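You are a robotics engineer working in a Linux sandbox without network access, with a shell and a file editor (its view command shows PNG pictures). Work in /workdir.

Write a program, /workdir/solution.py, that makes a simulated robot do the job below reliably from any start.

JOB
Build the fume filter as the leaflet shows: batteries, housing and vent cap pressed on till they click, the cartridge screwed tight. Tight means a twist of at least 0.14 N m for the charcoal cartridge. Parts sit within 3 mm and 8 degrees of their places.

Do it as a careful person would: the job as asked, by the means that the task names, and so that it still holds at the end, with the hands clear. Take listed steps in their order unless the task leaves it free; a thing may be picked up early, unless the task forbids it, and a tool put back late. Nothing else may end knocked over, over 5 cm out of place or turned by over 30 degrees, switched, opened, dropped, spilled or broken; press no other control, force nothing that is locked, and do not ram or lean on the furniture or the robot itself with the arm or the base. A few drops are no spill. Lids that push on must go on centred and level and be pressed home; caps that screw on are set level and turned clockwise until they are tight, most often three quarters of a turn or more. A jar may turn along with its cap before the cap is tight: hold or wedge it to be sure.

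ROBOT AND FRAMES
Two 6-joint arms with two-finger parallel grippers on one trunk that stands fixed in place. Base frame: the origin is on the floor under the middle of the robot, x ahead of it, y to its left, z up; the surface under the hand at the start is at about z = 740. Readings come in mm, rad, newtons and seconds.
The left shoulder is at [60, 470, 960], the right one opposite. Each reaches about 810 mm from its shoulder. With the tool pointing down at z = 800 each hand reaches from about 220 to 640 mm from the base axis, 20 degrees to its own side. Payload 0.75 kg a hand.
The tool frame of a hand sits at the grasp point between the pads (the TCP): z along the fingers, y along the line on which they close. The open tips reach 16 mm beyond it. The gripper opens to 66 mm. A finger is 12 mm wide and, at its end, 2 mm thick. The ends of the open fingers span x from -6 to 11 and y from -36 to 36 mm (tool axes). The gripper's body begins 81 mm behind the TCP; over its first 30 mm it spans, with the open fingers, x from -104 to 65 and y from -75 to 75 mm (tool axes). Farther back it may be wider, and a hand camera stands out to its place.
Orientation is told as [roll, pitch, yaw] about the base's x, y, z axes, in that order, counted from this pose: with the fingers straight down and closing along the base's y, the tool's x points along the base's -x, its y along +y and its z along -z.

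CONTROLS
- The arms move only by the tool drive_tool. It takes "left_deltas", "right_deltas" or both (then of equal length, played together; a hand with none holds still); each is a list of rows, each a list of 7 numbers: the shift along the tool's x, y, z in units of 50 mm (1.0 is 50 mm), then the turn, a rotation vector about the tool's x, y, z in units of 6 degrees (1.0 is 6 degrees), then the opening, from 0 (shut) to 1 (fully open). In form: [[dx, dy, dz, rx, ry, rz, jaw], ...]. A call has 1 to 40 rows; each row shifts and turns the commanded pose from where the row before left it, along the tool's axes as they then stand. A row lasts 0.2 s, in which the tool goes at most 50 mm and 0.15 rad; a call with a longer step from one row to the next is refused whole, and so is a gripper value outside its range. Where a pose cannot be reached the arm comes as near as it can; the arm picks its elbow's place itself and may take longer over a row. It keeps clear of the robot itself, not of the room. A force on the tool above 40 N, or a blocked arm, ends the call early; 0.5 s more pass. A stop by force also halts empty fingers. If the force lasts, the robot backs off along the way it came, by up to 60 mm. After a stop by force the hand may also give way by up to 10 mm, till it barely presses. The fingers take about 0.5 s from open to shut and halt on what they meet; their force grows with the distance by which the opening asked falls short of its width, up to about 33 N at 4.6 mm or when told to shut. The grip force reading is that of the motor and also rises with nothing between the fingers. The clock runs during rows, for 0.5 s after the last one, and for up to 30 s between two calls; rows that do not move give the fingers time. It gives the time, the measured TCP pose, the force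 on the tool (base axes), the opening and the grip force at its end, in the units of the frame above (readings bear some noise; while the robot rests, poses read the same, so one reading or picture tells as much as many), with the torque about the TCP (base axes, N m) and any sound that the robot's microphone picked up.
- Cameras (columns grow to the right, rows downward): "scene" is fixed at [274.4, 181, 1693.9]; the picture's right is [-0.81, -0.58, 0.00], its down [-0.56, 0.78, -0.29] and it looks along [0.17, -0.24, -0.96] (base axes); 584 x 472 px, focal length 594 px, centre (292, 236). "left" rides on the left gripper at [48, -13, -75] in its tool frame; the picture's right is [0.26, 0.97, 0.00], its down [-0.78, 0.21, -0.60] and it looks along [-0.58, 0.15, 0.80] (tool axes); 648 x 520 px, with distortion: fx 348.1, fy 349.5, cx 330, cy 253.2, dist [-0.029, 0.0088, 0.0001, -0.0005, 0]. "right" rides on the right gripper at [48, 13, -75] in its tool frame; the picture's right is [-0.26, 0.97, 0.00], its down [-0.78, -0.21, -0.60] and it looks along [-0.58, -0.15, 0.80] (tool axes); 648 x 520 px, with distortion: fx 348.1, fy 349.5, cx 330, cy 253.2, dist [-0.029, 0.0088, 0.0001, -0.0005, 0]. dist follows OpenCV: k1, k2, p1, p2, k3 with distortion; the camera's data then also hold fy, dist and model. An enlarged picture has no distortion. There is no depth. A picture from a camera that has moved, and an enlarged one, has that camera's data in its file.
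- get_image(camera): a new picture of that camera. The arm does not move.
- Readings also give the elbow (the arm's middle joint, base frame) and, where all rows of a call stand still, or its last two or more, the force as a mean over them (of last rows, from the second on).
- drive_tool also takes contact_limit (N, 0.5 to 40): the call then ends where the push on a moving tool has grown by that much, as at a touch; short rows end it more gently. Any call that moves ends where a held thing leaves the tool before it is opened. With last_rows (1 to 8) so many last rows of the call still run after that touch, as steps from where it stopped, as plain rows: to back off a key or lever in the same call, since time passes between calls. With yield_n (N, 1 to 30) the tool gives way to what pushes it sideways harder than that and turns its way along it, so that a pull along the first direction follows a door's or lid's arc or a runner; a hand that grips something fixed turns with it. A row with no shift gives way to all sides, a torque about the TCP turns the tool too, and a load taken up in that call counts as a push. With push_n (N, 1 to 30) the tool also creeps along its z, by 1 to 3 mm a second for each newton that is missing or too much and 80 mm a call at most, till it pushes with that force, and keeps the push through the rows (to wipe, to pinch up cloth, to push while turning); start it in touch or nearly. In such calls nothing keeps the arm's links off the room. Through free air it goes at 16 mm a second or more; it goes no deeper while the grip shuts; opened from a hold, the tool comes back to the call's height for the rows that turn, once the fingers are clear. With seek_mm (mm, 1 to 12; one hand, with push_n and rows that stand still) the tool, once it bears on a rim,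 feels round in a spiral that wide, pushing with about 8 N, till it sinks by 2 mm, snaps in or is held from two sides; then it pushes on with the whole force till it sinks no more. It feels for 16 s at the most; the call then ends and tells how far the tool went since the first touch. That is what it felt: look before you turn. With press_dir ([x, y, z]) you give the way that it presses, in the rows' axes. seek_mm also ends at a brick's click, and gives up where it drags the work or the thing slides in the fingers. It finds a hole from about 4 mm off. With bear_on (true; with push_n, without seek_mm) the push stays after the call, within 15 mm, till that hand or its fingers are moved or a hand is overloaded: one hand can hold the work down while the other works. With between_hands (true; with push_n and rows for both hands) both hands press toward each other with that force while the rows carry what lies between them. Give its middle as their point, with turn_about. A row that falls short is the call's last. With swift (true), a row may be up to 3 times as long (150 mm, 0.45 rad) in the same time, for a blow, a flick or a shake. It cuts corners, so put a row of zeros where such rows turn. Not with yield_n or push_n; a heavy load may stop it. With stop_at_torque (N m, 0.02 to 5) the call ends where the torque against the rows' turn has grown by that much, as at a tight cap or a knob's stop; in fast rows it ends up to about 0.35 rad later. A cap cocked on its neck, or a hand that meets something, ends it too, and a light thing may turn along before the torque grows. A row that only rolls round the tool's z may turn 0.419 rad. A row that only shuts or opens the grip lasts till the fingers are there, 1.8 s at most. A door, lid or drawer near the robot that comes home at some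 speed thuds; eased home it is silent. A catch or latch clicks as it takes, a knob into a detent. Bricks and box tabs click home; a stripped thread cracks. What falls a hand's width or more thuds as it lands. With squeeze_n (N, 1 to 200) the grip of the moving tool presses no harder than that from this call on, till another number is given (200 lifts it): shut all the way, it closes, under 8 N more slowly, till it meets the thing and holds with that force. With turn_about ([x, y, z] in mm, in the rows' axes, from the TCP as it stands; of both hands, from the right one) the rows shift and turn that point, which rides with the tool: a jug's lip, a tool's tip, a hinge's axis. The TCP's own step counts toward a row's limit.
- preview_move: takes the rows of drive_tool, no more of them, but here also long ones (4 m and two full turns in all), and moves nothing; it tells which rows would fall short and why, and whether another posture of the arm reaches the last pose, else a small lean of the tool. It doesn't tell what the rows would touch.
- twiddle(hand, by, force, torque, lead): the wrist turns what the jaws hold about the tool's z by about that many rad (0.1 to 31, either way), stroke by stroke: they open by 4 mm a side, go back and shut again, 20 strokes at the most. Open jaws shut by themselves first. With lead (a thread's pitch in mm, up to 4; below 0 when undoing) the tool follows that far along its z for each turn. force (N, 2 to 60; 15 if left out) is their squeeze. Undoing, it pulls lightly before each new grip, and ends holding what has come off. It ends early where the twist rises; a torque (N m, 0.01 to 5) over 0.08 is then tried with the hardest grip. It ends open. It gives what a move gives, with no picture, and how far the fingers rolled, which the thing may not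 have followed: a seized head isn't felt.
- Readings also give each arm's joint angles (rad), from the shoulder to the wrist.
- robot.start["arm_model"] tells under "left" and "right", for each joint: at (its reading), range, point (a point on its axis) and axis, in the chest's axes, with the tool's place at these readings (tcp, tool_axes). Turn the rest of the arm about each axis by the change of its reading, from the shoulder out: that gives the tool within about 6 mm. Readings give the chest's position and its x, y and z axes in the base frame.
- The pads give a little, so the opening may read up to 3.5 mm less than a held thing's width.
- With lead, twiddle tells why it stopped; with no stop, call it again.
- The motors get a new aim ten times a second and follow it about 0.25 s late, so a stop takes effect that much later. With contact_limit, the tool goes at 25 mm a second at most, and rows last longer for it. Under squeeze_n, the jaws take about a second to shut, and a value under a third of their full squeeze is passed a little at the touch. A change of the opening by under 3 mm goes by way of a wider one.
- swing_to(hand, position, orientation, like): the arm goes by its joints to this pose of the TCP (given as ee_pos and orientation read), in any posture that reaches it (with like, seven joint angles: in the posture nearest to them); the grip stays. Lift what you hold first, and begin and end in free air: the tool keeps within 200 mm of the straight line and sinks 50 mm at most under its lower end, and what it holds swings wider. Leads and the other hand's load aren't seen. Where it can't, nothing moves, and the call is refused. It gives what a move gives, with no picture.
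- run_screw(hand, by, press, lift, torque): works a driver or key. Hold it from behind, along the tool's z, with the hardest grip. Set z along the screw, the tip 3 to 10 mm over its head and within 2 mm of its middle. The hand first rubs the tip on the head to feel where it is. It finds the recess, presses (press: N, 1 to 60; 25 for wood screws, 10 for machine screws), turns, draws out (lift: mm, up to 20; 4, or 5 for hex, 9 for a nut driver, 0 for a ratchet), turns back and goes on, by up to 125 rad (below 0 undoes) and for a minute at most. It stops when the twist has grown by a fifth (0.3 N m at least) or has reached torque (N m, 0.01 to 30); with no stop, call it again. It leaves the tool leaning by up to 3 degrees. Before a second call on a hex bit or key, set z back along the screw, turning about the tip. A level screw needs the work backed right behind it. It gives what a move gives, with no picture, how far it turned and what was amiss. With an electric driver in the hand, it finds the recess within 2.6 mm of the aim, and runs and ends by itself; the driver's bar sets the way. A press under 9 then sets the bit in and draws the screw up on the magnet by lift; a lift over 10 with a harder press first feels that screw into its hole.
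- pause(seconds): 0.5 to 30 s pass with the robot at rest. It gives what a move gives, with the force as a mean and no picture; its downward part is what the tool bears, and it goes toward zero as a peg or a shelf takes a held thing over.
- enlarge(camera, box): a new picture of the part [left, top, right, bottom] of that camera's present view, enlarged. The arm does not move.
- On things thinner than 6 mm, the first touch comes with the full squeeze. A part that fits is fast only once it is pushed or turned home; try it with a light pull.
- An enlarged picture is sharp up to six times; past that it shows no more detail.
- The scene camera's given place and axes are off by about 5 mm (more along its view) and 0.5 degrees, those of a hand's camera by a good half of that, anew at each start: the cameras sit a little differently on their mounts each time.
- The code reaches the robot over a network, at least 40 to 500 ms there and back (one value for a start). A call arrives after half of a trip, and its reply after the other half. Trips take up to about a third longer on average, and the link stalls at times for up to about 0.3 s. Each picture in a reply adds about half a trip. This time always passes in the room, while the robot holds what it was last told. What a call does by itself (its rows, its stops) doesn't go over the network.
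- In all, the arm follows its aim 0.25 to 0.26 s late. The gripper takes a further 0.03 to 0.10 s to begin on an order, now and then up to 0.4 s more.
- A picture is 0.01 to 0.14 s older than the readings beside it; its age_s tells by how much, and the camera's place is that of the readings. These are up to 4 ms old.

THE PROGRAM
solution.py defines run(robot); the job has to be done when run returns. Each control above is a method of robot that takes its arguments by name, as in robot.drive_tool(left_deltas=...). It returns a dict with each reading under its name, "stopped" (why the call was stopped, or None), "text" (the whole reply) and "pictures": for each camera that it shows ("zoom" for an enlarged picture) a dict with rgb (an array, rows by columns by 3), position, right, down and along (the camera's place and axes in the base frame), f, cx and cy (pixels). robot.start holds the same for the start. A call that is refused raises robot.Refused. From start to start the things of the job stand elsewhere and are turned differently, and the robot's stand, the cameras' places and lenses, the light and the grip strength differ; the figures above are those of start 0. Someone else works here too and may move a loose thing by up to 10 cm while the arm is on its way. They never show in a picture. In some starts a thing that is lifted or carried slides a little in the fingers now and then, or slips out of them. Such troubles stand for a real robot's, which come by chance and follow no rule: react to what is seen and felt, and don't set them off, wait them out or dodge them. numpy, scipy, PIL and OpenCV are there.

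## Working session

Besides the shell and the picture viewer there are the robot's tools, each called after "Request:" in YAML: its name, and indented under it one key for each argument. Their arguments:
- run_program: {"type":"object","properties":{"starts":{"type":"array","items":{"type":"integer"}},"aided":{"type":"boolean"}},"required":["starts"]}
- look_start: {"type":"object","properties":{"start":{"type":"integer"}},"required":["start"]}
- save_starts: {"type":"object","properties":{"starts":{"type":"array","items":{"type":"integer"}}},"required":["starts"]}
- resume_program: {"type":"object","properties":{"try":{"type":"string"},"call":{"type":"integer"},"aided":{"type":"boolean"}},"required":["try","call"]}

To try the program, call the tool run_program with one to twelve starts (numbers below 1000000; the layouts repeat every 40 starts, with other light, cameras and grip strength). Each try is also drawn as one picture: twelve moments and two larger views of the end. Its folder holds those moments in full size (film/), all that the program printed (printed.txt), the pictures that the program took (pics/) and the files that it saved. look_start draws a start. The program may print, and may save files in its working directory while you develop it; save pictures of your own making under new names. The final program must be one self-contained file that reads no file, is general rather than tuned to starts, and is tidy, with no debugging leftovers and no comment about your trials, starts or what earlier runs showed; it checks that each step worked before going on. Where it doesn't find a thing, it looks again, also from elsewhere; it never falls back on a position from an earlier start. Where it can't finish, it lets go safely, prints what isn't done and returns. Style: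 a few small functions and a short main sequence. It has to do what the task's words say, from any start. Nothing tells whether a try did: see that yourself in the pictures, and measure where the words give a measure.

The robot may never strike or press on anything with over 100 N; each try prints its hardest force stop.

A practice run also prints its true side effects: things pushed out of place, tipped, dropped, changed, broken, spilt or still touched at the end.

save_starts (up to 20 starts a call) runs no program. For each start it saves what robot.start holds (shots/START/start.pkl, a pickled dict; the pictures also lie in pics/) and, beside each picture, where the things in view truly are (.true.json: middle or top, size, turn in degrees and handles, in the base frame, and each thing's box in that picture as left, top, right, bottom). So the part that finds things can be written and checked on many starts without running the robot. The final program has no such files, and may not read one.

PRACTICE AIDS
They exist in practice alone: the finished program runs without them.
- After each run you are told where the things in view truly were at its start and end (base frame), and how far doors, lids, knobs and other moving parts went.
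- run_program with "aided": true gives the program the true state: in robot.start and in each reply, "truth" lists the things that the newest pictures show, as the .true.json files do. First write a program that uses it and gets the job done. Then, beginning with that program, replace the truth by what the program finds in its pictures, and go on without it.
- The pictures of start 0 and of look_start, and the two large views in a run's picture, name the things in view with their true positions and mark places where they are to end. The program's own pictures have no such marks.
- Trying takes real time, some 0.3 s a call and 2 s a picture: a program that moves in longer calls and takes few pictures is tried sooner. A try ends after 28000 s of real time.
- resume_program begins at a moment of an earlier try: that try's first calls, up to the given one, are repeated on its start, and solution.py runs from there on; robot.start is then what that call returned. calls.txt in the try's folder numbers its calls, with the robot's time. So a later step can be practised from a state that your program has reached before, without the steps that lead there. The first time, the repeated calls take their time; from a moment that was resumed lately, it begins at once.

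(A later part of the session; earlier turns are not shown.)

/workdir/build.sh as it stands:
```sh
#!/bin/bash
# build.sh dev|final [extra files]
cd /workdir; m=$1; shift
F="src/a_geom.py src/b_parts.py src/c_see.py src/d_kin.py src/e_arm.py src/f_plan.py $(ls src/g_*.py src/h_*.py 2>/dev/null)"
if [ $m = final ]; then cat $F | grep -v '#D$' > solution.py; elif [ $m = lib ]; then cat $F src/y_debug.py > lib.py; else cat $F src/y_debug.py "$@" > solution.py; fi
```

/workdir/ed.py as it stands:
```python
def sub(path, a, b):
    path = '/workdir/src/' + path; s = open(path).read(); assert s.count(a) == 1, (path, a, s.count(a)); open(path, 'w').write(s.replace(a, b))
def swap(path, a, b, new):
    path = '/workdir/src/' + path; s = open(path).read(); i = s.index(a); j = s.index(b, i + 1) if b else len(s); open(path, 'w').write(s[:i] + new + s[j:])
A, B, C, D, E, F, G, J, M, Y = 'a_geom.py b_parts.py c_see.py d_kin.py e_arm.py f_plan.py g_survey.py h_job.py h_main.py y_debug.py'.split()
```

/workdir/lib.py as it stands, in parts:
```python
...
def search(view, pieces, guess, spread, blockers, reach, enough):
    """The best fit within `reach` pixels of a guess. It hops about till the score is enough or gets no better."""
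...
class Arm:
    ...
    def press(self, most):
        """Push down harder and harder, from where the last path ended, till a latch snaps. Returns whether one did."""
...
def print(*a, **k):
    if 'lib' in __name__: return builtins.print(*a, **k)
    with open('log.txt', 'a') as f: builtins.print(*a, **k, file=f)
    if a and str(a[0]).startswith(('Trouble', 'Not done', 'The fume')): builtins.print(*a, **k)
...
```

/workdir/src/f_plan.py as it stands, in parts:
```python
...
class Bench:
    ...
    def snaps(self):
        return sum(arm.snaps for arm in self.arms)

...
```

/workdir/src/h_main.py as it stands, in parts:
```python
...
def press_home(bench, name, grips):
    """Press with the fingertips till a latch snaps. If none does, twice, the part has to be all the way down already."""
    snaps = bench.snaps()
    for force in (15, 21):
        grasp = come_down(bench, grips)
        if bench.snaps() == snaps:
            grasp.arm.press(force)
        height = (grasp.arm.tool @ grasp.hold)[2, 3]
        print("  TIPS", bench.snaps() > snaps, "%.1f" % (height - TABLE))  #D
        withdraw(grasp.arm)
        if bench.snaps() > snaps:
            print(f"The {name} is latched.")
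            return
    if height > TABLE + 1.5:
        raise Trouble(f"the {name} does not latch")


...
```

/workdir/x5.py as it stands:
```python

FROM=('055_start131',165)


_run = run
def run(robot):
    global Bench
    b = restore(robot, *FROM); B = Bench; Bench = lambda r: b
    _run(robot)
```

```bash
cd /workdir; cp -r src src_059; cat src/f_plan.py
```

```text
# ---------------------------------------------------------------- the things on the table

class Grip(NamedTuple):
    yaw: float             # of the hand on the part
    width: float           # between the pads
    tips: float            # how high on the part the fingertips end
    ledge: bool = False    # the tips rest on the part
    upright: bool = False  # the hand stands right on the part's axis
    price: float = 0.0
    ahead: float = 0.0     # how far along the part's x the pads lie
    leans: tuple = (0, 8, 16, 24, 32, 40, -10, -20, -30)
    play: float = 3.0      # by how much the width may differ
    stretch: bool = False  # the arm may come nearer to its limits


class Posture(NamedTuple):
    quarters: int = 0  # how many quarter turns a part has tipped over; on its side, its top lies toward x
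    yaw: float = 0.0   # its turn about its own axis before that


class Kind(NamedTuple):
    size: tuple
    sides: int           # in how many turns it looks the same
    grips: tuple         # those that serve to mount it
    spare: tuple = ()    # more that serve to move it about on the mat
    seats: tuple = ()    # where it goes, on the chassis
    entry: float = 0.0   # how far above its seat it rests when it has missed
    inside: float = 0.0  # and how far at the most when it has gone in
    press: float = 0.0   # the most newtons with which it is pressed, still held, till it clicks
    hides: bool = False  # whether it hides its seat from the camera of the hand that holds it
    sinks: float = -1.0  # how far above its seat it is lowered to


ROUND = 16
AROUND = np.arange(8) * np.pi / 8
KINDS = {
    "chassis": Kind((152, 68, 21), 2, (), (Grip(0, 47, 10, True), Grip(np.pi / 2, 47, 10, True))),
    "fan": Kind((40, 40, 20), 4, (Grip(0, 40, 9),), (), (shift(z=10),), 6, 4),
    "battery": Kind((26, 40, 22), 2, (Grip(0, 40, 8), Grip(np.pi / 2, 26, 8, price=1.5)), (),
                    (shift(45, 0, 10.5), shift(-45, 0, 10.5)), 6.5, 5.2, 27),
    "housing": Kind((140, 56, 40), 2, (Grip(0, 56, 10),), tuple(Grip(yaw, 32, 30, True, price=1.5) for yaw in AROUND),
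                    (shift(z=10.5),), 10, 4.5, 33, True),
    "cartridge": Kind((50, 50, 57), ROUND, (Grip(0, 50, 26, upright=True),), (Grip(0, 50, 26),), (shift(z=42.5),),
                      9, 7.5, hides=True, sinks=3.5),
    "dust filter": Kind((34, 34, 20), ROUND, (Grip(0, 34, 11),), (), (shift(z=92.5),), 7, 4),
    "vent cap": Kind((50, 50, 25), ROUND, (Grip(0, 50, 9),), (), (shift(z=92.5),), 7, 5),
}
ON_HOUSING = (Grip(np.pi / 2, 54, 40.7, True),)
ON_CAP = tuple(Grip(yaw, 12, 117.5, True) for yaw in AROUND)
ON_CARTRIDGE = tuple(Grip(yaw, 50, 70, upright=True) for yaw in AROUND)
ANYHOW = tuple(Grip(yaw, 46, 8, leans=(32, 40, 44, 48), play=28, stretch=True)  # to pull a small part nearer
               for yaw in (*AROUND, *AROUND + np.pi))


UPRIGHT, ON_SIDE, ON_END, UPSIDE_DOWN = Posture(), Posture(1), Posture(1, np.pi / 2), Posture(2)
FALLS = {"fan": (ON_SIDE, UPSIDE_DOWN), "battery": (ON_SIDE, ON_END, UPSIDE_DOWN), "cartridge": (ON_SIDE,),
         "dust filter": (ON_SIDE,), "vent cap": (ON_SIDE, UPSIDE_DOWN)}


class Thing:
    """A part, with the parts that have been mounted on it. Its frame has z up and its origin under its middle, however it lies."""

    def __init__(self, name, at=None, posture=UPRIGHT):
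        self.name, self.pose = name, at
        self.lay(posture)

    def lay(self, posture):
        """Take on the shape, the looks and the grips of a posture."""
        self.posture, self.rest = posture, np.eye(4)
        self.kind, self.pieces, self.faces = KINDS[self.name], SHAPES[self.name], FACES[self.name]
        self.grips = self.kind.grips + self.kind.spare
        if posture != UPRIGHT:
            self.tip_over()
        self.top, self.radius = self.kind.size[2], max(norm(piece.points[:, :2]).max() for piece in self.pieces)
        corners = np.array(oblong(*self.kind.size[:2], 5, self.radius * (self.kind.sides == ROUND)))
        self.rim = np.vstack([*np.linspace(corners, np.roll(corners, 1, 0), 10), corners * (0.5, 0, 1)])
        self.hull = np.vstack([corners * (1, 1, 0), corners * (1, 1, self.top / 5)])

    def tip_over(self):
        """The grips of a fallen part's kind are those with which the hand can turn it a quarter back."""
        axes = turn((0, self.posture.quarters * np.pi / 2, 0)) @ turn((0, 0, self.posture.yaw))
        x, y, z = np.rint(np.abs(axes) @ self.kind.size)
        curved, sides = self.kind.sides == ROUND, self.kind.sides if self.posture == UPSIDE_DOWN else 1
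        length, colour = FLANKS.get(self.name, (x, self.faces[0].tint))
        self.rest = pose((0, 0, z / 2), axes) @ shift(z=-self.kind.size[2] / 2)
        self.pieces = [piece.moved(self.rest) for piece in self.pieces if piece.solid]
        self.faces = [disc(x / 2, z, colour) if sides == ROUND else patch(min(length, x), y, colour, shift(z=0.7 * z if curved else z))]
        self.grips = [Grip(yaw, y, max(z / 2 - 9, 8)) for yaw in (0, np.pi)]
        turners = [Grip(yaw, y, max(z / 2 - 8, 7), ahead=max(15 - x / 2, 0), leans=(lean,)) for yaw, lean in ((0, -40), (np.pi, 50))]
        self.kind = Kind((x, y, z), sides, tuple(turners))

    def turned_back(self):
        """The posture that a fallen part has after a quarter turn back, and the pose of its new frame in the present one."""
        posture = ON_SIDE if self.posture == UPSIDE_DOWN else UPRIGHT
        return posture, self.rest @ inv(Thing(self.name, None, posture).rest)

    def plus(self, part, seat):
        built = copy.copy(self)
        built.pieces = self.pieces + [piece.moved(seat) for piece in part.pieces]
        built.faces = self.faces + [face.moved(seat) for face in part.faces]
        built.top = max(self.top, seat[2, 3] + part.top)
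        if part.name == "battery":
            built.grips = self.grips[:1]
        if part.name == "housing":
            built.grips = [grip._replace(tips=grip.tips + seat[2, 3]) for grip in part.kind.grips]
        return built

    def gap(self, points, most=25.0):
        local = apply(inv(self.pose), points)
        local = local[(local[:, 2] < self.top + most) & (norm(local[:, :2]) < self.radius + most)]
        solid = [p.planes for p in self.pieces if p.solid and len(local)]
        return min([most] + [(local @ planes[:, :3].T + planes[:, 3]).max(1).min() for planes in solid])


class Bench:
    """The arms, the assembly, the parts that are still loose, and how far the work has got."""

    def __init__(self, robot):
        self.robot, self.arms = robot, [Arm(robot, hand) for hand in HANDS]
        self.scene, self.mat = View(robot.start["pictures"]["scene"]), None
        self.steps = [(name, seat) for name, kind in KINDS.items() for seat in kind.seats]
        self.base, self.loose = Thing("chassis"), [Thing(name) for name, _ in self.steps]
        self.untight, self.cap_loose, self.troubles, self.fallen = False, False, 0, set()

    def others(self, *things):
        return [other for other in (self.base, *self.loose) if other not in things and other.pose is not None]

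    def on_mat(self, points):
        return np.abs(points[:, :2] - points[:, :2].clip(*self.mat)).max() < 8 and points[:, 0].min() > 255

    def distances(self, place):
        return sorted(norm(place[:2, 3] - (arm.chain.shoulder + arm.slack.place)[:2]) for arm in self.arms)

    def snaps(self):
        return sum(arm.snaps for arm in self.arms)

    def unlatched(self):
        """Whether the housing's latch was heard to let go."""
        return any(arm.popped for arm in self.arms)

    def relatched(self):
        for arm in self.arms:
            arm.popped = False

    def too_far_to_screw(self):
        needed = self.untight or any(part.name == "cartridge" for part in self.loose)
        return needed and self.distances(self.base.pose)[0] > UPRIGHT_REACH

    def undone(self):
        return (["pressing the housing home"] * self.unlatched() + ["tightening the cartridge"] * self.untight
                + ["mounting the " + name for name, _ in self.steps] + ["pressing the vent cap home"] * self.cap_loose)


# ---------------------------------------------------------------- choosing a hand and a grasp

PADS = 10.0
NO_WAY, STOPOVER = 40.0, 3.0
UPRIGHT_REACH, FAR = 572.0, 660.0  # from the shoulder


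class Grasp(NamedTuple):
    cost: float
    thing: Thing = None
    arm: Arm = None
    grip: Grip = None
    hold: np.ndarray = None   # the part's pose in the tool's frame
    start: np.ndarray = None  # its pose where it is taken and where it is put, each in the turn that suits the arm
    end: np.ndarray = None
    mounts: bool = False      # whether that end is its seat
    rights: bool = False      # whether it is turned a quarter toward upright on the way
    slides: bool = False      # whether it stays on the mat all the way


def cheapest(grasps):
    return min(grasps, key=lambda grasp: grasp.cost, default=Grasp(NO_WAY))


@functools.lru_cache(None)
def hand_points(opening):
    """Points all over the fingers and on the front of the gripper's body, in the tool's frame."""
    points = [(x, y, z) for x in np.linspace(-104, 65, 10) for y in np.linspace(-75, 75, 9) for z in (-81, -111)]
    for z in np.r_[16:-30:-6, -30:-81:-12]:
        low, high, thick = (np.interp(z, (-80, -30, 16), v) for v in ((-36, -18, -1.5), (34, 18, 9), (36, 23, 1)))
        points += [(x, side * (opening / 2 + y), z) for x in np.linspace(low, high, 4) for y in (0, thick) for side in (1, -1)]
    return np.array(points)


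def opening_for(grip):
    return min(grip.width + (12 if grip.ledge else 20), OPEN)


def holds(grips):
    """The ways to hold a part: a price, the grip, and the part's pose in the tool's frame."""
    for grip in grips:
        for lean in deg((0,) if grip.upright else grip.leans):
            height = grip.tips + (16 - PADS) * np.cos(lean) + 5.2 * abs(np.sin(lean))
            pads = flat(grip.ahead, 0, grip.yaw, height) @ pose(axes=turn((0, -lean, 0)) @ DOWN)
            tool = pads @ shift(0 if grip.upright else -3.75, 0, -PADS)
            yield grip.price + (lean / 0.45) ** 2 + 0.5 * (lean < 0), grip, inv(tool)


def strain(arm, tool, stretch):
    """How awkward it is for the arm to have the tool here, and somewhat higher."""
    price, least = 0.0, (0.45, 0.02, 0.2) if stretch else (0.55, 0.05, 0.3)
    for q in (arm.joints(tool), arm.joints(shift(z=55) @ tool)):
        room = np.minimum(q - LOW, HIGH - q).min()
        if np.less((q[2], room, q[4]), least).any():
            return np.inf
        price += 5 * max(1.15 - q[2], 0) ** 2 + max(0.6 - room, 0) + 20 * max(0.14 - room, 0) + 0.02 * q[5] ** 2
    return price if apply(tool, [(0, 0, -90), (0, 0, -HAND)])[:, 0].min() > 245 else np.inf


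def crowding(tool, opening, wall, loose, base):
    """A price for the hand's coming near the loose things, the assembly or the leaflet that leans back from `wall`."""
    points = apply(tool, hand_points(opening))
    leaflet = np.min(wall + 0.65 * (points[:, 2] - TABLE) - points[:, 0])
    least = min([leaflet, 4 * base.gap(points) + 4 if base else 25] + [thing.gap(points) for thing in loose])
    return np.inf if least < 3 else max(18 - least, 0) ** 2 / 50


def easiest(grasp, place, loose, base=None, limit=NO_WAY, sides=None):
    """Of the turns in which a part looks the same at a place (on the base, or else on the mat), the easiest, with its price."""
    turned = [place @ spin(a) for a in np.linspace(0, 2 * np.pi, sides or grasp.thing.kind.sides, endpoint=False)]
    opening, weight = (grasp.grip.width + 6, 1.5) if base else (opening_for(grasp.grip), 1.0)
    wall = max(555.0, apply(place, grasp.thing.rim)[:, 0].max() + 10)
    best = limit, None
    for price, k in sorted((weight * strain(grasp.arm, T @ inv(grasp.hold), grasp.grip.stretch), k) for k, T in enumerate(turned)):
        if price < best[0]:
            price += crowding(turned[k] @ inv(grasp.hold), opening, wall, loose, base)
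            best = min(best, (price, turned[k]), key=lambda choice: choice[0])
    return best


def grasps_at(bench, thing, grips, seat=None):
    """All ways to hold a thing where it lies, or at a seat, the cheapest first."""
    found, base = [], bench.base
    site = (thing.pose, bench.others(thing)) if seat is None else (base.pose @ seat, bench.others(thing, base), base)
    for (price, grip, hold), arm in itertools.product(holds(grips), bench.arms):
        cost, start = easiest(Grasp(0, thing, arm, grip, hold), *site)
        if start is not None:
            found.append(Grasp(price + cost, thing, arm, grip, hold, start))
    return sorted(found, key=lambda grasp: grasp.cost)


def best_to(grasps, place, loose, base=None, limit=NO_WAY):
    """The best of these grasps to take a part on to a place; one without an arm if none stays under the limit."""
    best = Grasp(limit)
    for grasp in grasps:
        if grasp.cost < best.cost:
            cost, end = easiest(grasp, place, loose, base, best.cost - grasp.cost)
            best = best if end is None else grasp._replace(cost=grasp.cost + cost, end=end, mounts=base is not None)
    return best


def free_spots(bench, thing, ghosts=()):
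    """Poses for a part on the mat where nothing is in its way, each with the room around it."""
    turns = {1: 8, 2: 6, 4: 3, ROUND: 1}[thing.kind.sides]
    for x, y, k in itertools.product(range(290, 516, 25), range(-200, 201, 25), range(turns)):
        spot = flat(x, y, 2 * np.pi / thing.kind.sides * k / turns)
        points = apply(spot, thing.rim)
        room = min(other.gap(points, 45) for other in [*bench.others(thing), *ghosts]) if bench.on_mat(points) else 0
        if room > 15:
            yield room, spot


def by_stopover(bench, thing, onward, best):
    """A grasp that takes a part to a spot from which one of the onward grasps can take it, if that is cheaper than `best`."""
    outs, others = grasps_at(bench, thing, thing.grips), bench.others(thing)
    for room, spot in free_spots(bench, thing):
        rest = STOPOVER + (45 - room) / 30 + best_to(onward, spot, others, limit=best.cost - STOPOVER).cost
        first = best_to(outs, spot, others, limit=2 * (best.cost - rest))
        best = first._replace(cost=rest + first.cost / 2) if first.arm else best
    return best


def route(bench, thing, seat):
    """The first grasp on a part's way to its seat, priced for the whole way. It may end at a stopover on the mat."""
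    base, grips = bench.base, thing.kind.grips
    best = best_to(grasps_at(bench, thing, grips), base.pose @ seat, bench.others(thing, base), base)
    return by_stopover(bench, thing, grasps_at(bench, thing, grips, seat)[:6], best) if best.cost > STOPOVER else best


def set_right(bench, thing):
    """A grasp that turns a fallen part a quarter back or, failing that, lays it where that can be done."""
    (posture, step), grips = thing.turned_back(), thing.kind.grips
    turned = Thing(thing.name, None, posture)
    grasps = [grasp._replace(thing=turned, hold=grasp.hold @ step) for grasp in grasps_at(bench, thing, grips)]
    best = to_better_place(bench, turned, grasps)
    if best.arm:
        return best._replace(thing=thing, hold=best.hold @ inv(step), rights=True)
    turners = [Grasp(0, thing, arm, grip, hold) for (_, grip, hold), arm in itertools.product(holds(grips), bench.arms)]
    return by_stopover(bench, thing, turners, Grasp(NO_WAY))


def to_better_place(bench, thing, grasps, ghosts=()):
    """Of these grasps, the one that best takes a part to a free spot within easy reach."""
    best = Grasp(2 * NO_WAY)
    for room, spot in free_spots(bench, thing, ghosts):
        near, far = bench.distances(spot)
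        remote = (max(near - 535, 0) + 0.5 * (far - 500) + 2 * (45 - room)) / 16
        grasp = best_to(grasps, spot, bench.others(thing), limit=best.cost - remote)
        best = grasp._replace(cost=grasp.cost + remote) if grasp.arm else best
    return best


def clear_away(bench, parts, ghosts=()):
    """A grasp that takes the first of these parts that can be taken to a better place."""
    for part in parts:
        grasp = to_better_place(bench, part, grasps_at(bench, part, part.grips), ghosts)
        if grasp.arm and norm(grasp.end[:2, 3] - grasp.start[:2, 3]) > 25:
            return grasp
    return Grasp(NO_WAY)


def nearest(bench, thing, place, most=80):
    """The loose parts that stand near a thing at a place, the nearest first."""
    gaps = {part: part.gap(apply(place, thing.rim), most) for part in bench.others(thing, bench.base)}
    return sorted((part for part in gaps if gaps[part] < most), key=gaps.get)


def lanes(bench, thing, reach, away_from):
    """Straight ways along the mat on which a thing comes within a reach, each with a price and the parts that stand in it."""
    gaps = {other: other.gap(apply(thing.pose, thing.rim)) for other in bench.others(thing)}
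    for step in itertools.product(range(-180, 181, 15), repeat=2):
        path = [shift(*point) for point in np.linspace((0, 0), step, 7)[1:]]
        near, rim = bench.distances(path[-1] @ thing.pose)[0], apply(path[-1] @ thing.pose, thing.rim)
        if near < reach and bench.on_mat(rim) and all(part.gap(rim, 100) > 80 for part in away_from):
            swept = np.vstack([apply(T @ thing.pose, thing.rim) for T in path])
            blockers = [other for other in gaps if other.gap(swept) < min(14, gaps[other] - 1)]
            squeezed = sum(25 - other.gap(rim) for other in gaps if other not in blockers)
            if any(step) and bench.base not in blockers:
                yield (norm(np.array(step)) + 2 * max(near - reach + 25, 0) + 2 * squeezed) / 40 + 8 * len(blockers), path, blockers


def slide_near(bench, thing, grips, reach, away_from=()):
    """A grasp that slides a thing to within a reach of a shoulder, or that first clears its way."""
    ways, grasps = sorted(lanes(bench, thing, reach, away_from), key=lambda way: way[0])[:20], grasps_at(bench, thing, grips)[:8]
    if ways and ways[0][2]:
        return clear_away(bench, ways[0][2], [Thing(thing.name, T @ thing.pose) for T in ways[0][1]])
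    best = Grasp(NO_WAY)
    for (price, path, blockers), grasp in itertools.product(ways, grasps):
        if not blockers:
            price += grasp.cost + max(easiest(grasp, T @ grasp.start, bench.others(thing), sides=1)[0] for T in path)
            best = cheapest([best, grasp._replace(cost=price, end=path[-1] @ grasp.start, slides=True)])
    return best


def options(bench):
    """Grasps that would bring the work on, the most direct first. Those without an arm are none."""
    base = bench.base
    yield clear_away(bench, [part for part in bench.loose if part.kind.hides and part.pose[2, 3] > TABLE])
    if bench.too_far_to_screw():
        yield slide_near(bench, base, base.grips, UPRIGHT_REACH - 17)
        yield clear_away(bench, nearest(bench, base, base.pose))
        return
    name, seat = bench.steps[0]
    parts = sorted((part for part in bench.loose if part.name == name), key=lambda part: -part.posture.quarters)
    part = parts[0]
    yield cheapest(route(bench, each, seat) for each in parts) if part.posture == UPRIGHT else set_right(bench, part)
    distance = bench.distances(part.pose)[0]
    if part.radius < 33 and distance > FAR:
        yield slide_near(bench, part, ANYHOW, FAR - 20)
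        yield slide_near(bench, part, ANYHOW, distance - 14)
    yield clear_away(bench, nearest(bench, part, base.pose @ seat if grasps_at(bench, part, part.grips) else part.pose))
    if part in nearest(bench, base, base.pose):
        yield slide_near(bench, base, base.grips, UPRIGHT_REACH - 17, [part])
    if distance > FAR:
        yield clear_away(bench, nearest(bench, part, part.pose, 130))


def next_grasp(bench):
    """What to take next, and where to."""
    for grasp in options(bench):
        if grasp.arm:
            return grasp
    raise Trouble("there is no way to get at the next part")
```

```bash
cd /workdir; cat src/e_arm.py src/b_parts.py
```

```text
# ---------------------------------------------------------------- moving an arm

STICTION = np.array([2.6, 21.0, 7.5, 3.0, 3.0, 2.0]) * 1e-3
SAG = np.array([0.0, -11.0, 2.0, 0.0, -1.0, 0.0]) * 1e-3
STIFFNESS = np.array([300.0, 310.0, 310.0, 120.0, 120.0, 120.0]) * 1e3
ROW_UNITS = np.r_[[50.0] * 3, [deg(6)] * 3]
OPEN, WRIST = 66.0, 2.8


class Slack(NamedTuple):
    """What has to be added to the readings of a tool's place and axes."""
    place: np.ndarray
    axes: np.ndarray


class Arm:
    """One arm. Its methods speak of where the tool truly is, as its camera last measured against the readings."""

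    def __init__(self, robot, hand):
        self.robot, self.hand = robot, hand
        shoulder = np.add(robot.start["arm_model"][hand]["point"][1], robot.start["chest position"])
        self.chain = Chain(shoulder, -1 if hand == "left" else 1)
        self.slack, self.sag, self.astray = Slack(np.zeros(3), np.eye(3)), SAG.copy(), False
        self.jaw, self.snaps, self.popped = OPEN, 0, False
        self.load, self.hold = None, None  # the grasp with which it took a part, and that part's pose in the tool as last seen
        self.take(robot.start)
        self.aim, self.led = self.read, self.chain.joints(self.read)
        self.lens = View(robot.start["pictures"][hand])
        self.calibrate(self.lens)
        self.home = self.out_of_sight(robot.start["pictures"]["scene"]["position"])

    def out_of_sight(self, eye):
        """A resting pose in which the arm hides nothing of the bench from a camera."""
        rays = np.array([np.linspace((x, y, TABLE), eye, 30) for x in np.linspace(*BENCH[0], 5) for y in np.linspace(*BENCH[1], 8)])

        def room(T):
            frames = self.chain.frames(self.chain.joints(T))[0]
            limb = np.vstack([np.linspace(frames[2][0], frames[4][0], 6), np.linspace(frames[4][0], T[:3, 3], 4)])
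            return min(norm(rays[:, :, None] - limb).min(), 110)

        return max((flat(*self.chain.shoulder[:2], -self.chain.sense * deg(a), 950) @ pose((210, 0, 0), DOWN)
                    for a in (0, 30, 60, 90)), key=room)

    def take(self, reply):
        axes = Rotation.from_euler("xyz", reply[self.hand + "_orientation"]).as_matrix() @ DOWN
        self.read, self.reply = pose(reply[self.hand + "_ee_pos"], axes), reply
        self.width = reply[self.hand + "_gripper_width"]
        heard = " ".join(line for line in reply["text"].splitlines() if line.startswith("heard"))
        self.snaps, self.popped = self.snaps + heard.count("snap"), self.popped or "pop" in heard
        DEBUG_reply(self)  #D

    @property
    def tool(self):
        return pose(self.read[:3, 3] + self.slack.place, self.slack.axes @ self.read[:3, :3])

    def fix(self, tool):
        self.slack = Slack(tool[:3, 3] - self.read[:3, 3], tool[:3, :3] @ self.read[:3, :3].T)

    def joints(self, tool):
        return self.chain.joints(pose(tool[:3, 3] - self.slack.place, self.slack.axes.T @ tool[:3, :3]))

    def drive(self, aims, **options):
        """Send commanded poses, one a row. Returns whether all of them ran."""
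        for first in range(0, len(aims), 40):
            part = [self.aim] + aims[first:first + 40]
            rows = [[*map(float, twist(inv(a) @ b) / ROW_UNITS), self.jaw / OPEN] for a, b in zip(part, part[1:])]
            self.take(self.robot.drive_tool(**{self.hand + "_deltas": rows}, **options))
            self.aim = self.read if self.reply["stopped"] else part[-1]
            self.astray |= "out of reach" in self.reply["text"]
            if self.reply["stopped"]:
                return False
        return True

    def restate_aim(self):
        """In free air, name the commanded pose outright: after a row that fell short, the sum of the rows no longer tells it."""
        angles = Rotation.from_matrix(self.aim[:3, :3] @ DOWN).as_euler("xyz")
        self.take(self.robot.swing_to(hand=self.hand, position=self.aim[:3, 3].tolist(), orientation=angles.tolist(),
                                      like=self.reply[self.hand + "_joint angles"]))
        self.sag, self.astray = SAG.copy(), False

    def command(self, angles, **options):
        """Command these joint angles one after the other, in as many rows as that takes."""
        poses = [self.aim]
        for q in angles:
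            start, end = poses[-1], self.chain.tool(np.clip(q, LOW, HIGH))
            count = int(np.max(norm(twist(inv(start) @ end).reshape(2, 3)) / (48, 0.145))) + 1
            poses += [between(start, end, (k + 1) / count) for k in range(count)]
        return self.drive(poses[1:], **options)

    def follow(self, path, relax=True):
        """Run through joint angles, each led by its joint's friction, and ease off at the end."""
        path = np.array([self.chain.joints(self.read), *path])
        aims = list(path[1:] + self.sag + STICTION * np.tanh(np.diff(path, axis=0) / 1e-3))
        self.led = aims[-1]
        return self.command(aims + [self.led] * 2 + [path[-1] + self.sag] * relax)

    def pushing(self, force):
        """The angles to command so that the tool pushes straight down with this force, where the last path ended."""
        return self.led - force * self.chain.jacobian(self.chain.joints(self.read))[2] / STIFFNESS

    def press(self, most):
        """Push down harder and harder, from where the last path ended, till a latch snaps. Returns whether one did."""
        snaps = self.snaps
        for force in np.arange(3, most + 1, 3):
            if not self.command([self.pushing(force)] * 2) or self.snaps > snaps:
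                break
        print("    pressed", force, self.reply[self.hand + "_contact_force"])  #D
        return self.snaps > snaps

    def line(self, goal, step=12.0):
        start = self.tool
        count = int(np.max(norm(twist(inv(start) @ goal).reshape(2, 3)) / (step, 0.1))) + 1
        return [self.joints(between(start, goal, (k + 1) / count)) for k in range(count)]

    def arc(self, goal):
        """A path by the joints on which the height changes evenly."""
        a, b = self.chain.joints(self.read), self.joints(goal)
        count = int(max(norm(goal[:3, 3] - self.tool[:3, 3]) / 32, norm(b - a) / 0.14)) + 2
        path = []
        for share in 0.5 - 0.5 * np.cos(np.linspace(0, np.pi, count + 3)[1:]):
            T = self.chain.tool(a + share * (b - a))
            T[2, 3] = max(T[2, 3], self.read[2, 3] + share * (goal[2, 3] - self.tool[2, 3]))
            path.append(self.chain.joints(T))
        return path

    def travel(self, path):
        """Follow a path through free air, and learn from the miss how the joints sag."""
        if not self.follow(path) or norm(self.chain.tool(path[-1])[:3, 3] - self.read[:3, 3]) > 35:
            raise Trouble(f"the {self.hand} arm fell short: {self.reply['stopped'] or 'out of reach'}")
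        self.sag += 0.6 * np.clip(path[-1] - self.chain.joints(self.read), -0.01, 0.01)

    def move(self, goal, step=12.0):
        self.travel(self.line(goal, step))

    def rest(self):
        self.follow([self.chain.joints(self.read)])

    def grip(self, opening, squeeze=200):
        self.jaw = float(np.clip(opening, 0, OPEN))
        self.drive([self.aim] * (3 if opening else 9), squeeze_n=squeeze)

    def view(self):
        view = View(self.robot.get_image(camera=self.hand)["pictures"][self.hand])
        view.pose = self.tool @ self.mount
        return view

    def fingers(self):
        return finger_shape(self.width), inv(self.mount), 1.5

    def calibrate(self, view):
        """Find how the camera sits on its mount, from the fingers in its picture."""
        T = given = inv(view.pose) @ self.read
        for steps, reaches in (((-3, 3), (30, 20, 12)), ((0, -2.5, 2.5), ())):
            starts = [T @ shift(*step) for step in itertools.product(steps, repeat=3)]
            T, score = best_fit(view, finger_shape(self.width), starts, given, [2.5] * 3 + [0.004] * 3, reaches=reaches + (8, 5, 3, 2, 2))
        print("calibrated", self.hand, "%.2f" % score, show(inv(given) @ T))  #D
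        self.mount = inv(T)


# ---------------------------------------------------------------- the parts, each with its origin under its middle

def chassis_shape():
    pieces = [block(152, 68, 0, 9.5), patch(151, 67.2, GREY, shift(z=9.7))]
    for end in (spin(0), spin(np.pi)):
        pieces += [patch(30, 38, GREEN, end @ shift(45, 0, 10.1)),
                   block(6.8, 21.8, 10, 17, GOLD, end @ shift(45), bevel=1.3),
                   block(3.9, 49.1, 10, 20.7, DARK, end @ shift(64.7), bevel=1.6)]
    return pieces + [block(2.85, 29.7, 10, 15.8, DARK, spin(k * np.pi / 2) @ shift(22), bevel=1) for k in range(4)]


def housing_shape():
    upright = pose(axes=turn((np.pi / 2, 0, 0)))
    grille = [patch(n, 1.95, DARK, shift(0, 4 * k, 39)) for k, n in zip(range(-2, 3), (18, 24, 25, 24, 18))]
    vents = [patch(1.95, 15, DARK, spin(a) @ shift(6 * k, -28, 15) @ upright) for k in range(-5, 6) for a in (0, np.pi)]
    tops = [patch(140, 56, LIGHT, shift(z=30.2)), disc(14.9, 38.95, LIGHT)]
    return [block(140, 56, 0, 30.2, LIGHT), drum(16, 30, 38.9, bevel=1.2)] + tops + grille + vents


def cap_shape():
    return [drum(25, 0, 25, WARM)] + [patch(13, 2, DARK, spin(k * np.pi / 8) @ shift(14.5, 0, 25)) for k in range(16)]


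def finger_shape(opening):
    tip = [(x, y, 16.0) for x in (-1.42, 8.92) for y in (0.06, 0.66)]
    root = [(x, y, -30.0) for x in (-17.56, 17.61) for y in (4.44, 22.49)]
    knuckle = [(x, y, z) for x, z in ((-17.6, -29), (21, -27), (33, -44), (34, -80), (-36, -80)) for y in (4.4, 36)]
    return [Piece((np.array(points) + (0, opening / 2, 0)) * (1, side, 1), tint)
            for points, tint in ((tip + root, DARK), (knuckle, PLAIN)) for side in (1, -1)]


SHAPES = {
    "chassis": chassis_shape(),
    "fan": [block(40, 40, 1.5, 20, DARK, corner=3.3), disc(18.6, 20, (-1, 0, 0.3)), disc(8.4, 20, (0, 0.4, 0.6))],
    "battery": [block(26, 40, 0, 21.8, GREEN, bevel=0.65, corner=3.3), patch(22, 12, PALE, shift(z=21.8))],
    "housing": housing_shape(),
    "cartridge": [drum(25, 0, 11.6, DARK), drum(25, 11.6, 38.5, WARM), drum(25, 38.5, 50, DARK, 0.8), drum(21.2, 50, 56.5, DARK, 1)],
    "dust filter": [drum(17, 17.8, 20, BLUE, 0.5), drum(16.7, 3, 17.8), drum(17, 1, 3, BLUE)],
    "vent cap": cap_shape(),
}

# The faces that a part shows from above. Here the tint is a colour: log red, green and blue, less the mat's.
WHITE, SKY = (0.48, 0.37, 0.27), (-0.52, -0.23, 0.06)
FACES = {
    "chassis": [patch(152, 68, (-0.06, -0.12, -0.16), shift(z=10)),
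                *(patch(30, 38, (-0.62, -0.31, -0.66), shift(x, 0, 10.1)) for x in (-45, 45))],
    "fan": [patch(42, 42, (-0.8, -0.78, -0.72), shift(z=20)), disc(8.4, 20, SKY)],
    "battery": [patch(26, 40, (-0.41, 0.08, -0.4), shift(z=22)), patch(22, 12, WHITE, shift(z=22))],
    "housing": [patch(140, 56, WHITE, shift(z=30.2))],
    "cartridge": [disc(25, 52, (-0.7, -0.79, -0.85))],
    "dust filter": [disc(17, 20, SKY)],
    "vent cap": [disc(25, 25, (0.42, -0.16, -0.75))],
}
# A part that has fallen over shows the colour of its first face, but for these: the length and the colour of what they show.
FLANKS = {"fan": (40, (-0.57, -0.66, -0.72)), "cartridge": (27, (0.3, 0.05, -0.87)), "dust filter": (15, WHITE)}
```

```bash
cd /workdir; cat src/y_debug.py | head -100; ls runs/059_start22; tail -40 runs/059_start22/log.txt
```

```text
import pickle, time
np.set_printoptions(precision=1, suppress=True, linewidth=200)
KNOWN = ("clock", "left_", "right_", "chest", "left joints", "right joints", "stops so far")
LOG = []
import builtins, os
def print(*a, **k):
    if 'lib' in __name__: return builtins.print(*a, **k)
    with open('log.txt', 'a') as f: builtins.print(*a, **k, file=f)
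    if a and str(a[0]).startswith(('Trouble', 'Not done', 'The fume')): builtins.print(*a, **k)
def DEBUG_reply(arm):
    extra = [l for l in arm.reply["text"].split("\n") if not l.startswith(KNOWN)]
    if extra and arm.reply["clock"] > 0: print("      >>", arm.reply["clock"], arm.hand, extra)
def DEBUG_draw(view, items, name):
    im = view.rgb.astype("u1")
    for pieces, T, blockers in items:
        o = Outline(view, pieces, T, blockers)
        if len(o.points) == 0: continue
        off, q = match(view, o, 2)
        for p, f, w in zip(o.pixels, off, q):
            cv2.circle(im, tuple(int(x) for x in np.rint(p)), 1, (0, 255, 255) if w > 0 and abs(f) < 1.3 else (255, 0, 0), -1)
    LOG.append(name)
    print("  #%d" % len(LOG), end="")
    pickle.dump((dict(rgb=cv2.imencode(".jpg", view.rgb.astype("u1"), [1, 98])[1], focal=view.focal, centre=view.centre, bend=view.bend, pose=view.pose),
                 [([(p.points, p.tint, p.solid) for p in pieces], T, [([(p.points, p.tint, p.solid) for p in b], U, m) for b, U, m in bl]) for pieces, T, bl in items]), open("e%03d.pkl" % len(LOG), "wb"))
    cv2.imwrite("d%03d_%s.jpg" % (len(LOG), name.replace(" ", "_")), im[..., ::-1])
def show(T):
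    v = twist(T); return "[%.1f %.1f %.1f | %.1f %.1f %.1f]" % (*v[:3], *np.degrees(v[3:]))
def desc(g):
    if g.arm is None: return 'NONE'
    lean=np.degrees(np.arcsin(g.hold[0,2]));q=[g.arm.joints(T@inv(g.hold))[2] for T in (g.start,g.end)]
    return '%.1f%s%d/%d(%.1f,%.1f)'%(g.cost,g.arm.hand[0].upper(),round(-lean),g.grip.width,*q)+' RIGHTS' * g.rights + ' SLIDES' * g.slides + ('' if g.mounts else '[%d,%d>%d,%d]'%(*g.start[:2,3],*g.end[:2,3]))
NAMES={'filter chassis':'chassis','filter fan':'fan','battery pack':'battery','filter housing':'housing','charcoal cartridge':'cartridge','dust filter':'dust filter','vent cap':'vent cap'}
class Counted:
    def __init__(s, robot, n=0): s.r, s.n, s.start, s.Refused = robot, n, robot.start, robot.Refused
    def __getattr__(s, k):
        f = getattr(s.r, k)
        def g(**kw):
            s.n += 1; r = f(**kw)
            if k in ('get_image', 'enlarge') and 'heard' in r['text']: print('      >>PIC', s.n, r['text'])
            if r.get('truth'): s.truth = r['truth']
            if k == 'enlarge':
                s.tell(); cv2.imwrite('z%03d.jpg' % s.n, r['pictures']['zoom']['rgb'][..., ::-1])
            return r
        return g
    truth = ()
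    def tell(s):
        T = [t for t in s.truth if t['name'] in NAMES]
        if T: print('TRUTH', s.n, *['%s %d,%d,%d y%d%s;' % (NAMES[t['name']][:4], *t['centre'][:2], t['foot_top_z'][0] - 740, t['yaw'], ' TILT%d' % t['tilt'] if t['tilt'] else '') for t in T])
def checkpoint(bench):
    robot = bench.robot
    try: checkpoint_(bench)
    except Exception as e: print('checkpoint failed', e)
    for o in (bench, *bench.arms): o.robot = robot
def checkpoint_(bench):
    robot = bench.robot
    for o in (bench, *bench.arms): o.robot = None
    class P(pickle.Pickler):
        def persistent_id(s, o): return o.__name__ if isinstance(o, type) and o.__name__ in ('Bench','Arm','Chain','Thing','Piece','View','Grip','Kind','Grasp','Slack','Posture') else None
    with open('c%04d.pkl' % robot.n, 'wb') as f:
        d = copy.copy(bench); d.arms = [copy.copy(a) for a in bench.arms]
        for a in d.arms: a.reply = {k: v for k, v in a.reply.items() if k != 'pictures'}; a.lens = small(a.lens)
        d.scene = small(d.scene); P(f).dump(d)
    for o in (bench, *bench.arms): o.robot = robot
def small(v):
    v = copy.copy(v); v.rgb = v.smooth = None; return v
def restore(robot, run, n):
    class U(pickle.Unpickler):
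        def persistent_load(s, k): return globals()[k]
    bench = U(open('/workdir/runs/%s/c%04d.pkl' % (run, n), 'rb')).load(); robot = Counted(robot, n)
    for o in (bench, *bench.arms): o.robot = robot
    return bench
def afresh(robot, start, n, done):
    """A bench for a resumed try without a checkpoint, with parked arms and `done` parts mounted."""
    st = dict(robot.pause(seconds=0.5)); st['arm_model'] = pickle.load(open('/workdir/shots/%d/start.pkl' % start, 'rb'))['arm_model']
    st['pictures'] = {c: robot.get_image(camera=c)['pictures'][c] for c in ('scene', 'left', 'right')}
    robot = Counted(robot, n + 4); robot.start = st; bench = Bench(robot)
    for a in bench.arms:
        r = robot.swing_to(hand=a.hand, position=st[a.hand + '_ee_pos'], orientation=st[a.hand + '_orientation'], like=st[a.hand + '_joint angles']); a.take(r)
    for _ in range(done):
        name, seat = bench.steps.pop(0); part = bench.loose.pop(0); bench.base = bench.base.plus(part, seat)
    return bench
def truth_gap(robot, name):
    robot.get_image(camera='scene'); T = {t['name']: t for t in robot.truth}
    if name not in T or 'filter chassis' not in T: return 'hidden'
    c, t = T['filter chassis'], T[name]; d = apply(spin(-deg(c['yaw'])), np.subtract(t['centre'], c['centre']))
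    return 'true %s yaw %d/%d tilt %d foot %d' % (d, c['yaw'], t['yaw'], t['tilt'], t['foot_top_z'][0] - 740)

def DEBUG_load(path):
    d, items = pickle.load(open(path, "rb")); A = d["pose"]
    v = View(dict(rgb=cv2.imdecode(d["rgb"], 1), f=d["focal"][0], fy=d["focal"][1], cx=d["centre"][0], cy=d["centre"][1], dist=d["bend"], position=A[:3, 3], right=A[:3, 0], down=A[:3, 1], along=A[:3, 2]))
    P, T, bl = items[0]
    return v, [Piece(*p) for p in P], T, [([Piece(*p) for p in b], U, m) for b, U, m in bl]
c0003.pkl
c0020.pkl
c0048.pkl
c0075.pkl
c0082.pkl
c0112.pkl
c0138.pkl
c0164.pkl
c0202.pkl
c0314.pkl
c0339.pkl
c0372.pkl
calls.txt
d001_see_chassis.jpg
d002_see_chassis.jpg
d003_see_chassis.jpg
d004_see_fan.jpg
d005_see_fan.jpg
d006_see_fan.jpg
d007_held_fan.jpg
d008_held_fan.jpg
d009_see_chassis.jpg
d010_held_fan.jpg
d011_see_chassis.jpg
d012_held_fan.jpg
d013_see_chassis.jpg
d014_see_chassis.jpg
d015_lie_fan.jpg
d016_see_battery.jpg
d017_see_battery.jpg
d018_see_battery.jpg
d019_held_battery.jpg
d020_held_battery.jpg
d021_see_chassis.jpg
d022_held_battery.jpg
d023_see_chassis.jpg
d024_held_battery.jpg
d025_see_chassis.jpg
d026_see_battery.jpg
d027_see_battery.jpg
d028_see_battery.jpg
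d029_see_battery.jpg
d030_see_battery.jpg
d031_held_battery.jpg
d032_held_battery.jpg
d033_see_chassis.jpg
d034_held_battery.jpg
d035_see_chassis.jpg
d036_held_battery.jpg
d037_see_chassis.jpg
d038_see_housing.jpg
d039_see_housing.jpg
d040_see_housing.jpg
d041_see_housing.jpg
d042_see_housing.jpg
d043_held_housing.jpg
d044_held_housing.jpg
d045_see_chassis.jpg
d046_see_chassis.jpg
d047_see_chassis.jpg
d048_see_housing.jpg
d049_see_housing.jpg
d050_see_housing.jpg
d051_see_housing.jpg
d052_held_housing.jpg
d053_see_chassis.jpg
d054_see_chassis.jpg
d055_see_chassis.jpg
d056_see_housing.jpg
d057_see_housing.jpg
d058_see_housing.jpg
d059_held_housing.jpg
d060_held_housing.jpg
d061_see_chassis.jpg
d062_held_housing.jpg
d063_held_housing.jpg
d064_held_housing.jpg
d065_held_housing.jpg
d066_see_chassis.jpg
d067_see_chassis.jpg
d068_see_chassis.jpg
d069_see_cartridge.jpg
d070_see_cartridge.jpg
d071_see_cartridge.jpg
d072_held_cartridge.jpg
d073_held_cartridge.jpg
d074_see_chassis.jpg
d075_held_cartridge.jpg
d076_held_cartridge.jpg
d077_held_cartridge.jpg
d078_see_chassis.jpg
d079_lie_cartridge.jpg
d080_see_chassis.jpg
d081_lie_cartridge.jpg
d082_see_chassis.jpg
d083_lie_cartridge.jpg
d084_see_chassis.jpg
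d085_lie_cartridge.jpg
d086_see_chassis.jpg
d087_lie_cartridge.jpg
d088_see_chassis.jpg
d089_lie_cartridge.jpg
d090_see_chassis.jpg
d091_lie_cartridge.jpg
d092_see_dust_filter.jpg
d093_see_dust_filter.jpg
d094_see_dust_filter.jpg
d095_held_dust_filter.jpg
d096_held_dust_filter.jpg
d097_see_chassis.jpg
d098_held_dust_filter.jpg
d099_see_chassis.jpg
d100_held_dust_filter.jpg
d101_see_chassis.jpg
d102_see_chassis.jpg
d103_lie_dust_filter.jpg
d104_see_vent_cap.jpg
d105_see_vent_cap.jpg
d106_see_vent_cap.jpg
d107_see_vent_cap.jpg
d108_see_vent_cap.jpg
d109_held_vent_cap.jpg
d110_held_vent_cap.jpg
d111_see_chassis.jpg
d112_held_vent_cap.jpg
d113_see_chassis.jpg
d114_held_vent_cap.jpg
d115_see_chassis.jpg
d116_held_vent_cap.jpg
d117_see_chassis.jpg
d118_held_vent_cap.jpg
d119_see_chassis.jpg
d120_see_chassis.jpg
d121_lie_vent_cap.jpg
d122_see_chassis.jpg
d123_see_chassis.jpg
d124_see_chassis.jpg
d125_see_chassis.jpg
e001.pkl
e002.pkl
e003.pkl
e004.pkl
e005.pkl
e006.pkl
e007.pkl
e008.pkl
e009.pkl
e010.pkl
e011.pkl
e012.pkl
e013.pkl
e014.pkl
e015.pkl
e016.pkl
e017.pkl
e018.pkl
e019.pkl
e020.pkl
e021.pkl
e022.pkl
e023.pkl
e024.pkl
e025.pkl
e026.pkl
e027.pkl
e028.pkl
e029.pkl
e030.pkl
e031.pkl
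e032.pkl
e033.pkl
e034.pkl
e035.pkl
e036.pkl
e037.pkl
e038.pkl
e039.pkl
e040.pkl
e041.pkl
e042.pkl
e043.pkl
e044.pkl
e045.pkl
e046.pkl
e047.pkl
e048.pkl
e049.pkl
e050.pkl
e051.pkl
e052.pkl
e053.pkl
e054.pkl
e055.pkl
e056.pkl
e057.pkl
e058.pkl
e059.pkl
e060.pkl
e061.pkl
e062.pkl
e063.pkl
e064.pkl
e065.pkl
e066.pkl
e067.pkl
e068.pkl
e069.pkl
e070.pkl
e071.pkl
e072.pkl
e073.pkl
e074.pkl
e075.pkl
e076.pkl
e077.pkl
e078.pkl
e079.pkl
e080.pkl
e081.pkl
e082.pkl
e083.pkl
e084.pkl
e085.pkl
e086.pkl
e087.pkl
e088.pkl
e089.pkl
e090.pkl
e091.pkl
e092.pkl
e093.pkl
e094.pkl
e095.pkl
e096.pkl
e097.pkl
e098.pkl
e099.pkl
e100.pkl
e101.pkl
e102.pkl
e103.pkl
e104.pkl
e105.pkl
e106.pkl
e107.pkl
e108.pkl
e109.pkl
e110.pkl
e111.pkl
e112.pkl
e113.pkl
e114.pkl
e115.pkl
e116.pkl
e117.pkl
e118.pkl
e119.pkl
e120.pkl
e121.pkl
e122.pkl
e123.pkl
e124.pkl
e125.pkl
film
film.png
log.txt
pics
printed.txt
solution.py
z003.jpg
z020.jpg
z048.jpg
z075.jpg
z082.jpg
z112.jpg
z138.jpg
z164.jpg
z202.jpg
z314.jpg
z339.jpg
z372.jpg
z384.jpg
    reach vent cap 23 [0.8 -0.1 1.1 | -0.2 -0.4 0.6]
  #107      sight vent cap 1.00 moved [0.4 0.5 0.0 | 0.0 0.0 0.1] slack [-2.8 -4.9 -3.2 | 0.8 0.7 1.4]
    reach vent cap 0 [1.8 -1.5 0.6 | -0.2 -0.5 -0.3]
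  #108      sight vent cap 1.00 moved [-0.3 0.0 0.0 | 0.0 0.0 -0.0] slack [-2.8 -4.9 -3.4 | 0.8 0.7 1.4]
    reach vent cap 0 [-0.3 -0.9 -0.4 | -0.2 0.1 -0.0]
    gripped 47.7 32.6
  #109      held vent cap 0.97 change [-0.4 0.3 0.1 | 0.6 0.1 0.1] width 47.7
  #110      held vent cap 0.98 change [-0.5 0.0 0.2 | 0.2 -0.1 0.1] width 47.4
  #111      sight chassis 0.75 moved [1.0 0.6 0.0 | 0.0 0.0 0.0] slack [-1.1 -4.5 -4.1 | 1.3 -0.5 1.2]
    seen [5.3 3.6 -0.4 | 0.8 -0.9 0.2]
  #112      held vent cap 0.98 change [0.5 0.1 -0.2 | -0.0 -0.1 -0.0] width 47.4
  #113      sight chassis 0.67 moved [-1.4 -0.0 0.0 | 0.0 0.0 0.0] slack [-1.1 -4.5 -5.6 | 1.6 -0.3 1.5]
    line_up [0.7 -1.7 9.0 | -0.0 -0.0 0.2]
  #114      held vent cap 0.98 change [0.1 0.0 -0.0 | 0.0 -0.0 0.0] width 47.4
  #115      sight chassis 0.73 moved [0.2 0.0 0.0 | 0.0 0.0 0.0] slack [-1.1 -4.5 -5.9 | 1.8 -0.4 1.5]
    line_up [-0.7 1.0 8.2 | 0.2 0.4 -0.1]
  #116      held vent cap 0.98 change [0.0 -0.0 -0.0 | -0.0 -0.0 -0.0] width 47.4
  #117      sight chassis 0.69 moved [-0.2 -0.3 0.0 | 0.0 0.0 0.0] slack [-1.1 -4.5 -6.0 | 1.8 -0.3 1.4]
    line_up [0.2 -0.3 9.6 | -0.3 -0.1 0.1]
  #118      held vent cap 0.98 change [0.0 -0.0 -0.0 | -0.0 -0.1 -0.0] width 47.4
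  #119      sight chassis 0.72 moved [0.1 -0.2 0.0 | 0.0 0.0 0.0] slack [-1.1 -4.5 -6.3 | 1.9 -0.3 1.3]
    DOWN vent cap [1.1 0.3 2.8 | 0.1 -0.4 0.1] [4.4, -4.6, -2.0]
  #120      sight chassis 0.70 moved [-0.1 0.0 0.0 | 0.0 0.0 0.0] slack [-1.1 -4.5 -6.2 | 1.9 -0.3 1.3]
  #121      lie vent cap 0.99 [0.7 0.2 0.0 | 0.1 0.6 -0.5]
The vent cap is in place.
TRUTH 372 chas 404,-70,0 y-17; fan 404,-70,11 y-107; dust 404,-70,93 y60; batt 361,-57,11 y-16 TILT1; batt 447,-83,11 y162 TILT1; hous 404,-70,11 y-17; cart 404,-70,43 y19; vent 404,-70,94 y50;
      found chassis (0, 0.0) 1.07 [405.2 -69.8 740.0 | 0.0 0.0 163.0] 0
  #122      sight chassis 0.89 moved [-0.3 0.0 0.0 | 0.0 0.0 0.0] slack [3.0 -3.4 -1.5 | -0.2 1.6 -0.4]
  #123      sight chassis 0.81 moved [0.2 -0.6 0.0 | 0.0 0.0 0.0] slack [3.0 -3.4 -1.7 | 0.0 1.3 -0.5]
    reach chassis 7.0 [-1.4 -4.0 -6.9 | -0.7 0.3 -0.0]
      >> 719.2 right ['heard: snap']
  #124      sight chassis 0.81 moved [0.0 -0.0 0.0 | 0.0 0.0 0.0] slack [3.0 -3.4 -1.7 | 0.1 1.4 -0.4]
    reach chassis 7.0 [-0.5 -1.1 -2.2 | -0.3 0.1 -0.0]
  #125      sight chassis 0.81 moved [-0.0 -0.0 0.0 | 0.0 0.0 0.0] slack [3.0 -3.4 -1.6 | 0.1 1.4 -0.4]
    reach chassis 6 [-0.5 -0.9 -1.5 | -0.2 0.1 -0.0]
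  TIPS True 0.1
The vent cap is latched.
TRUTH 384 chas 404,-70,0 y-17; fan 404,-70,11 y-107; dust 404,-70,93 y60; batt 361,-57,11 y-16 TILT1; batt 447,-83,11 y162 TILT1; hous 404,-70,11 y-17; cart 404,-70,43 y19; vent 404,-70,94 y50;
      found chassis (0, 0.0) 1.06 [405.1 -69.8 740.0 | 0.0 0.0 163.0] 1
The fume filter is built.
```

```bash
cd /workdir; python - <<'E'
import glob,re
for f in sorted(glob.glob('runs/05[0-9]_start*/log.txt'))+sorted(glob.glob('runs/04[5-9]_start*/log.txt')):
    L=open(f).read().splitlines()
    idx=[i for i,l in enumerate(L) if l.startswith('The vent cap is in place') or l.startswith('The vent cap is latched')]
    if not idx: continue
    out=[]
    for l in L[idx[0]:]:
        if l.startswith('TRUTH'):
            m=re.search(r'vent \d+,-?\d+,(\d+)',l); c=re.search(r'cart \d+,-?\d+,(\d+)',l)
            out.append('V%s/C%s'%(m and m.group(1),c and c.group(1)))
        elif 'TIPS' in l: out.append(l.strip())
        elif 'pressed' in l: out.append('P'+l.split()[1])
        elif 'heard' in l: out.append(l.split("heard:")[1][:12])
    print(f.split('/')[1],' '.join(out))
E
```

```text
059_start103 V94/C43 P15 TIPS False -0.4  snap'] P9 TIPS True -0.8 V93/C43
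059_start22 V94/C43  snap'] TIPS True 0.1 V94/C43
059_start23 V94/C43  snap'] P3 TIPS True -0.9 V93/C43
059_start28 V94/C43  snap'] P9 TIPS True -1.6 V93/C43
059_start29 V94/C43  snap'] P6 TIPS True -1.5 V93/C43
059_start63 V94/C43  snap'] P6 TIPS True -1.5 V93/C43
```

```bash
cd /workdir; cat x4.py; python - <<'E'
from ed import *
sub(M,'''        if bench.snaps() == snaps:
            grasp.arm.press(force)
''','''        grasp.arm.press(force if bench.snaps() == snaps else 9)
''')
E
grep -n "grasp.arm.press" src/*.py; printf "\nFROM=('059_start22',372)\n" > x5.py; cat x4.py >> x5.py; ./build.sh dev x5.py
```

```text
_run = run
def run(robot):
    global Bench
    b = restore(robot, *FROM); B = Bench; Bench = lambda r: b
    _run(robot)
src/h_main.py:113:        grasp.arm.press(force if bench.snaps() == snaps else 9)
```

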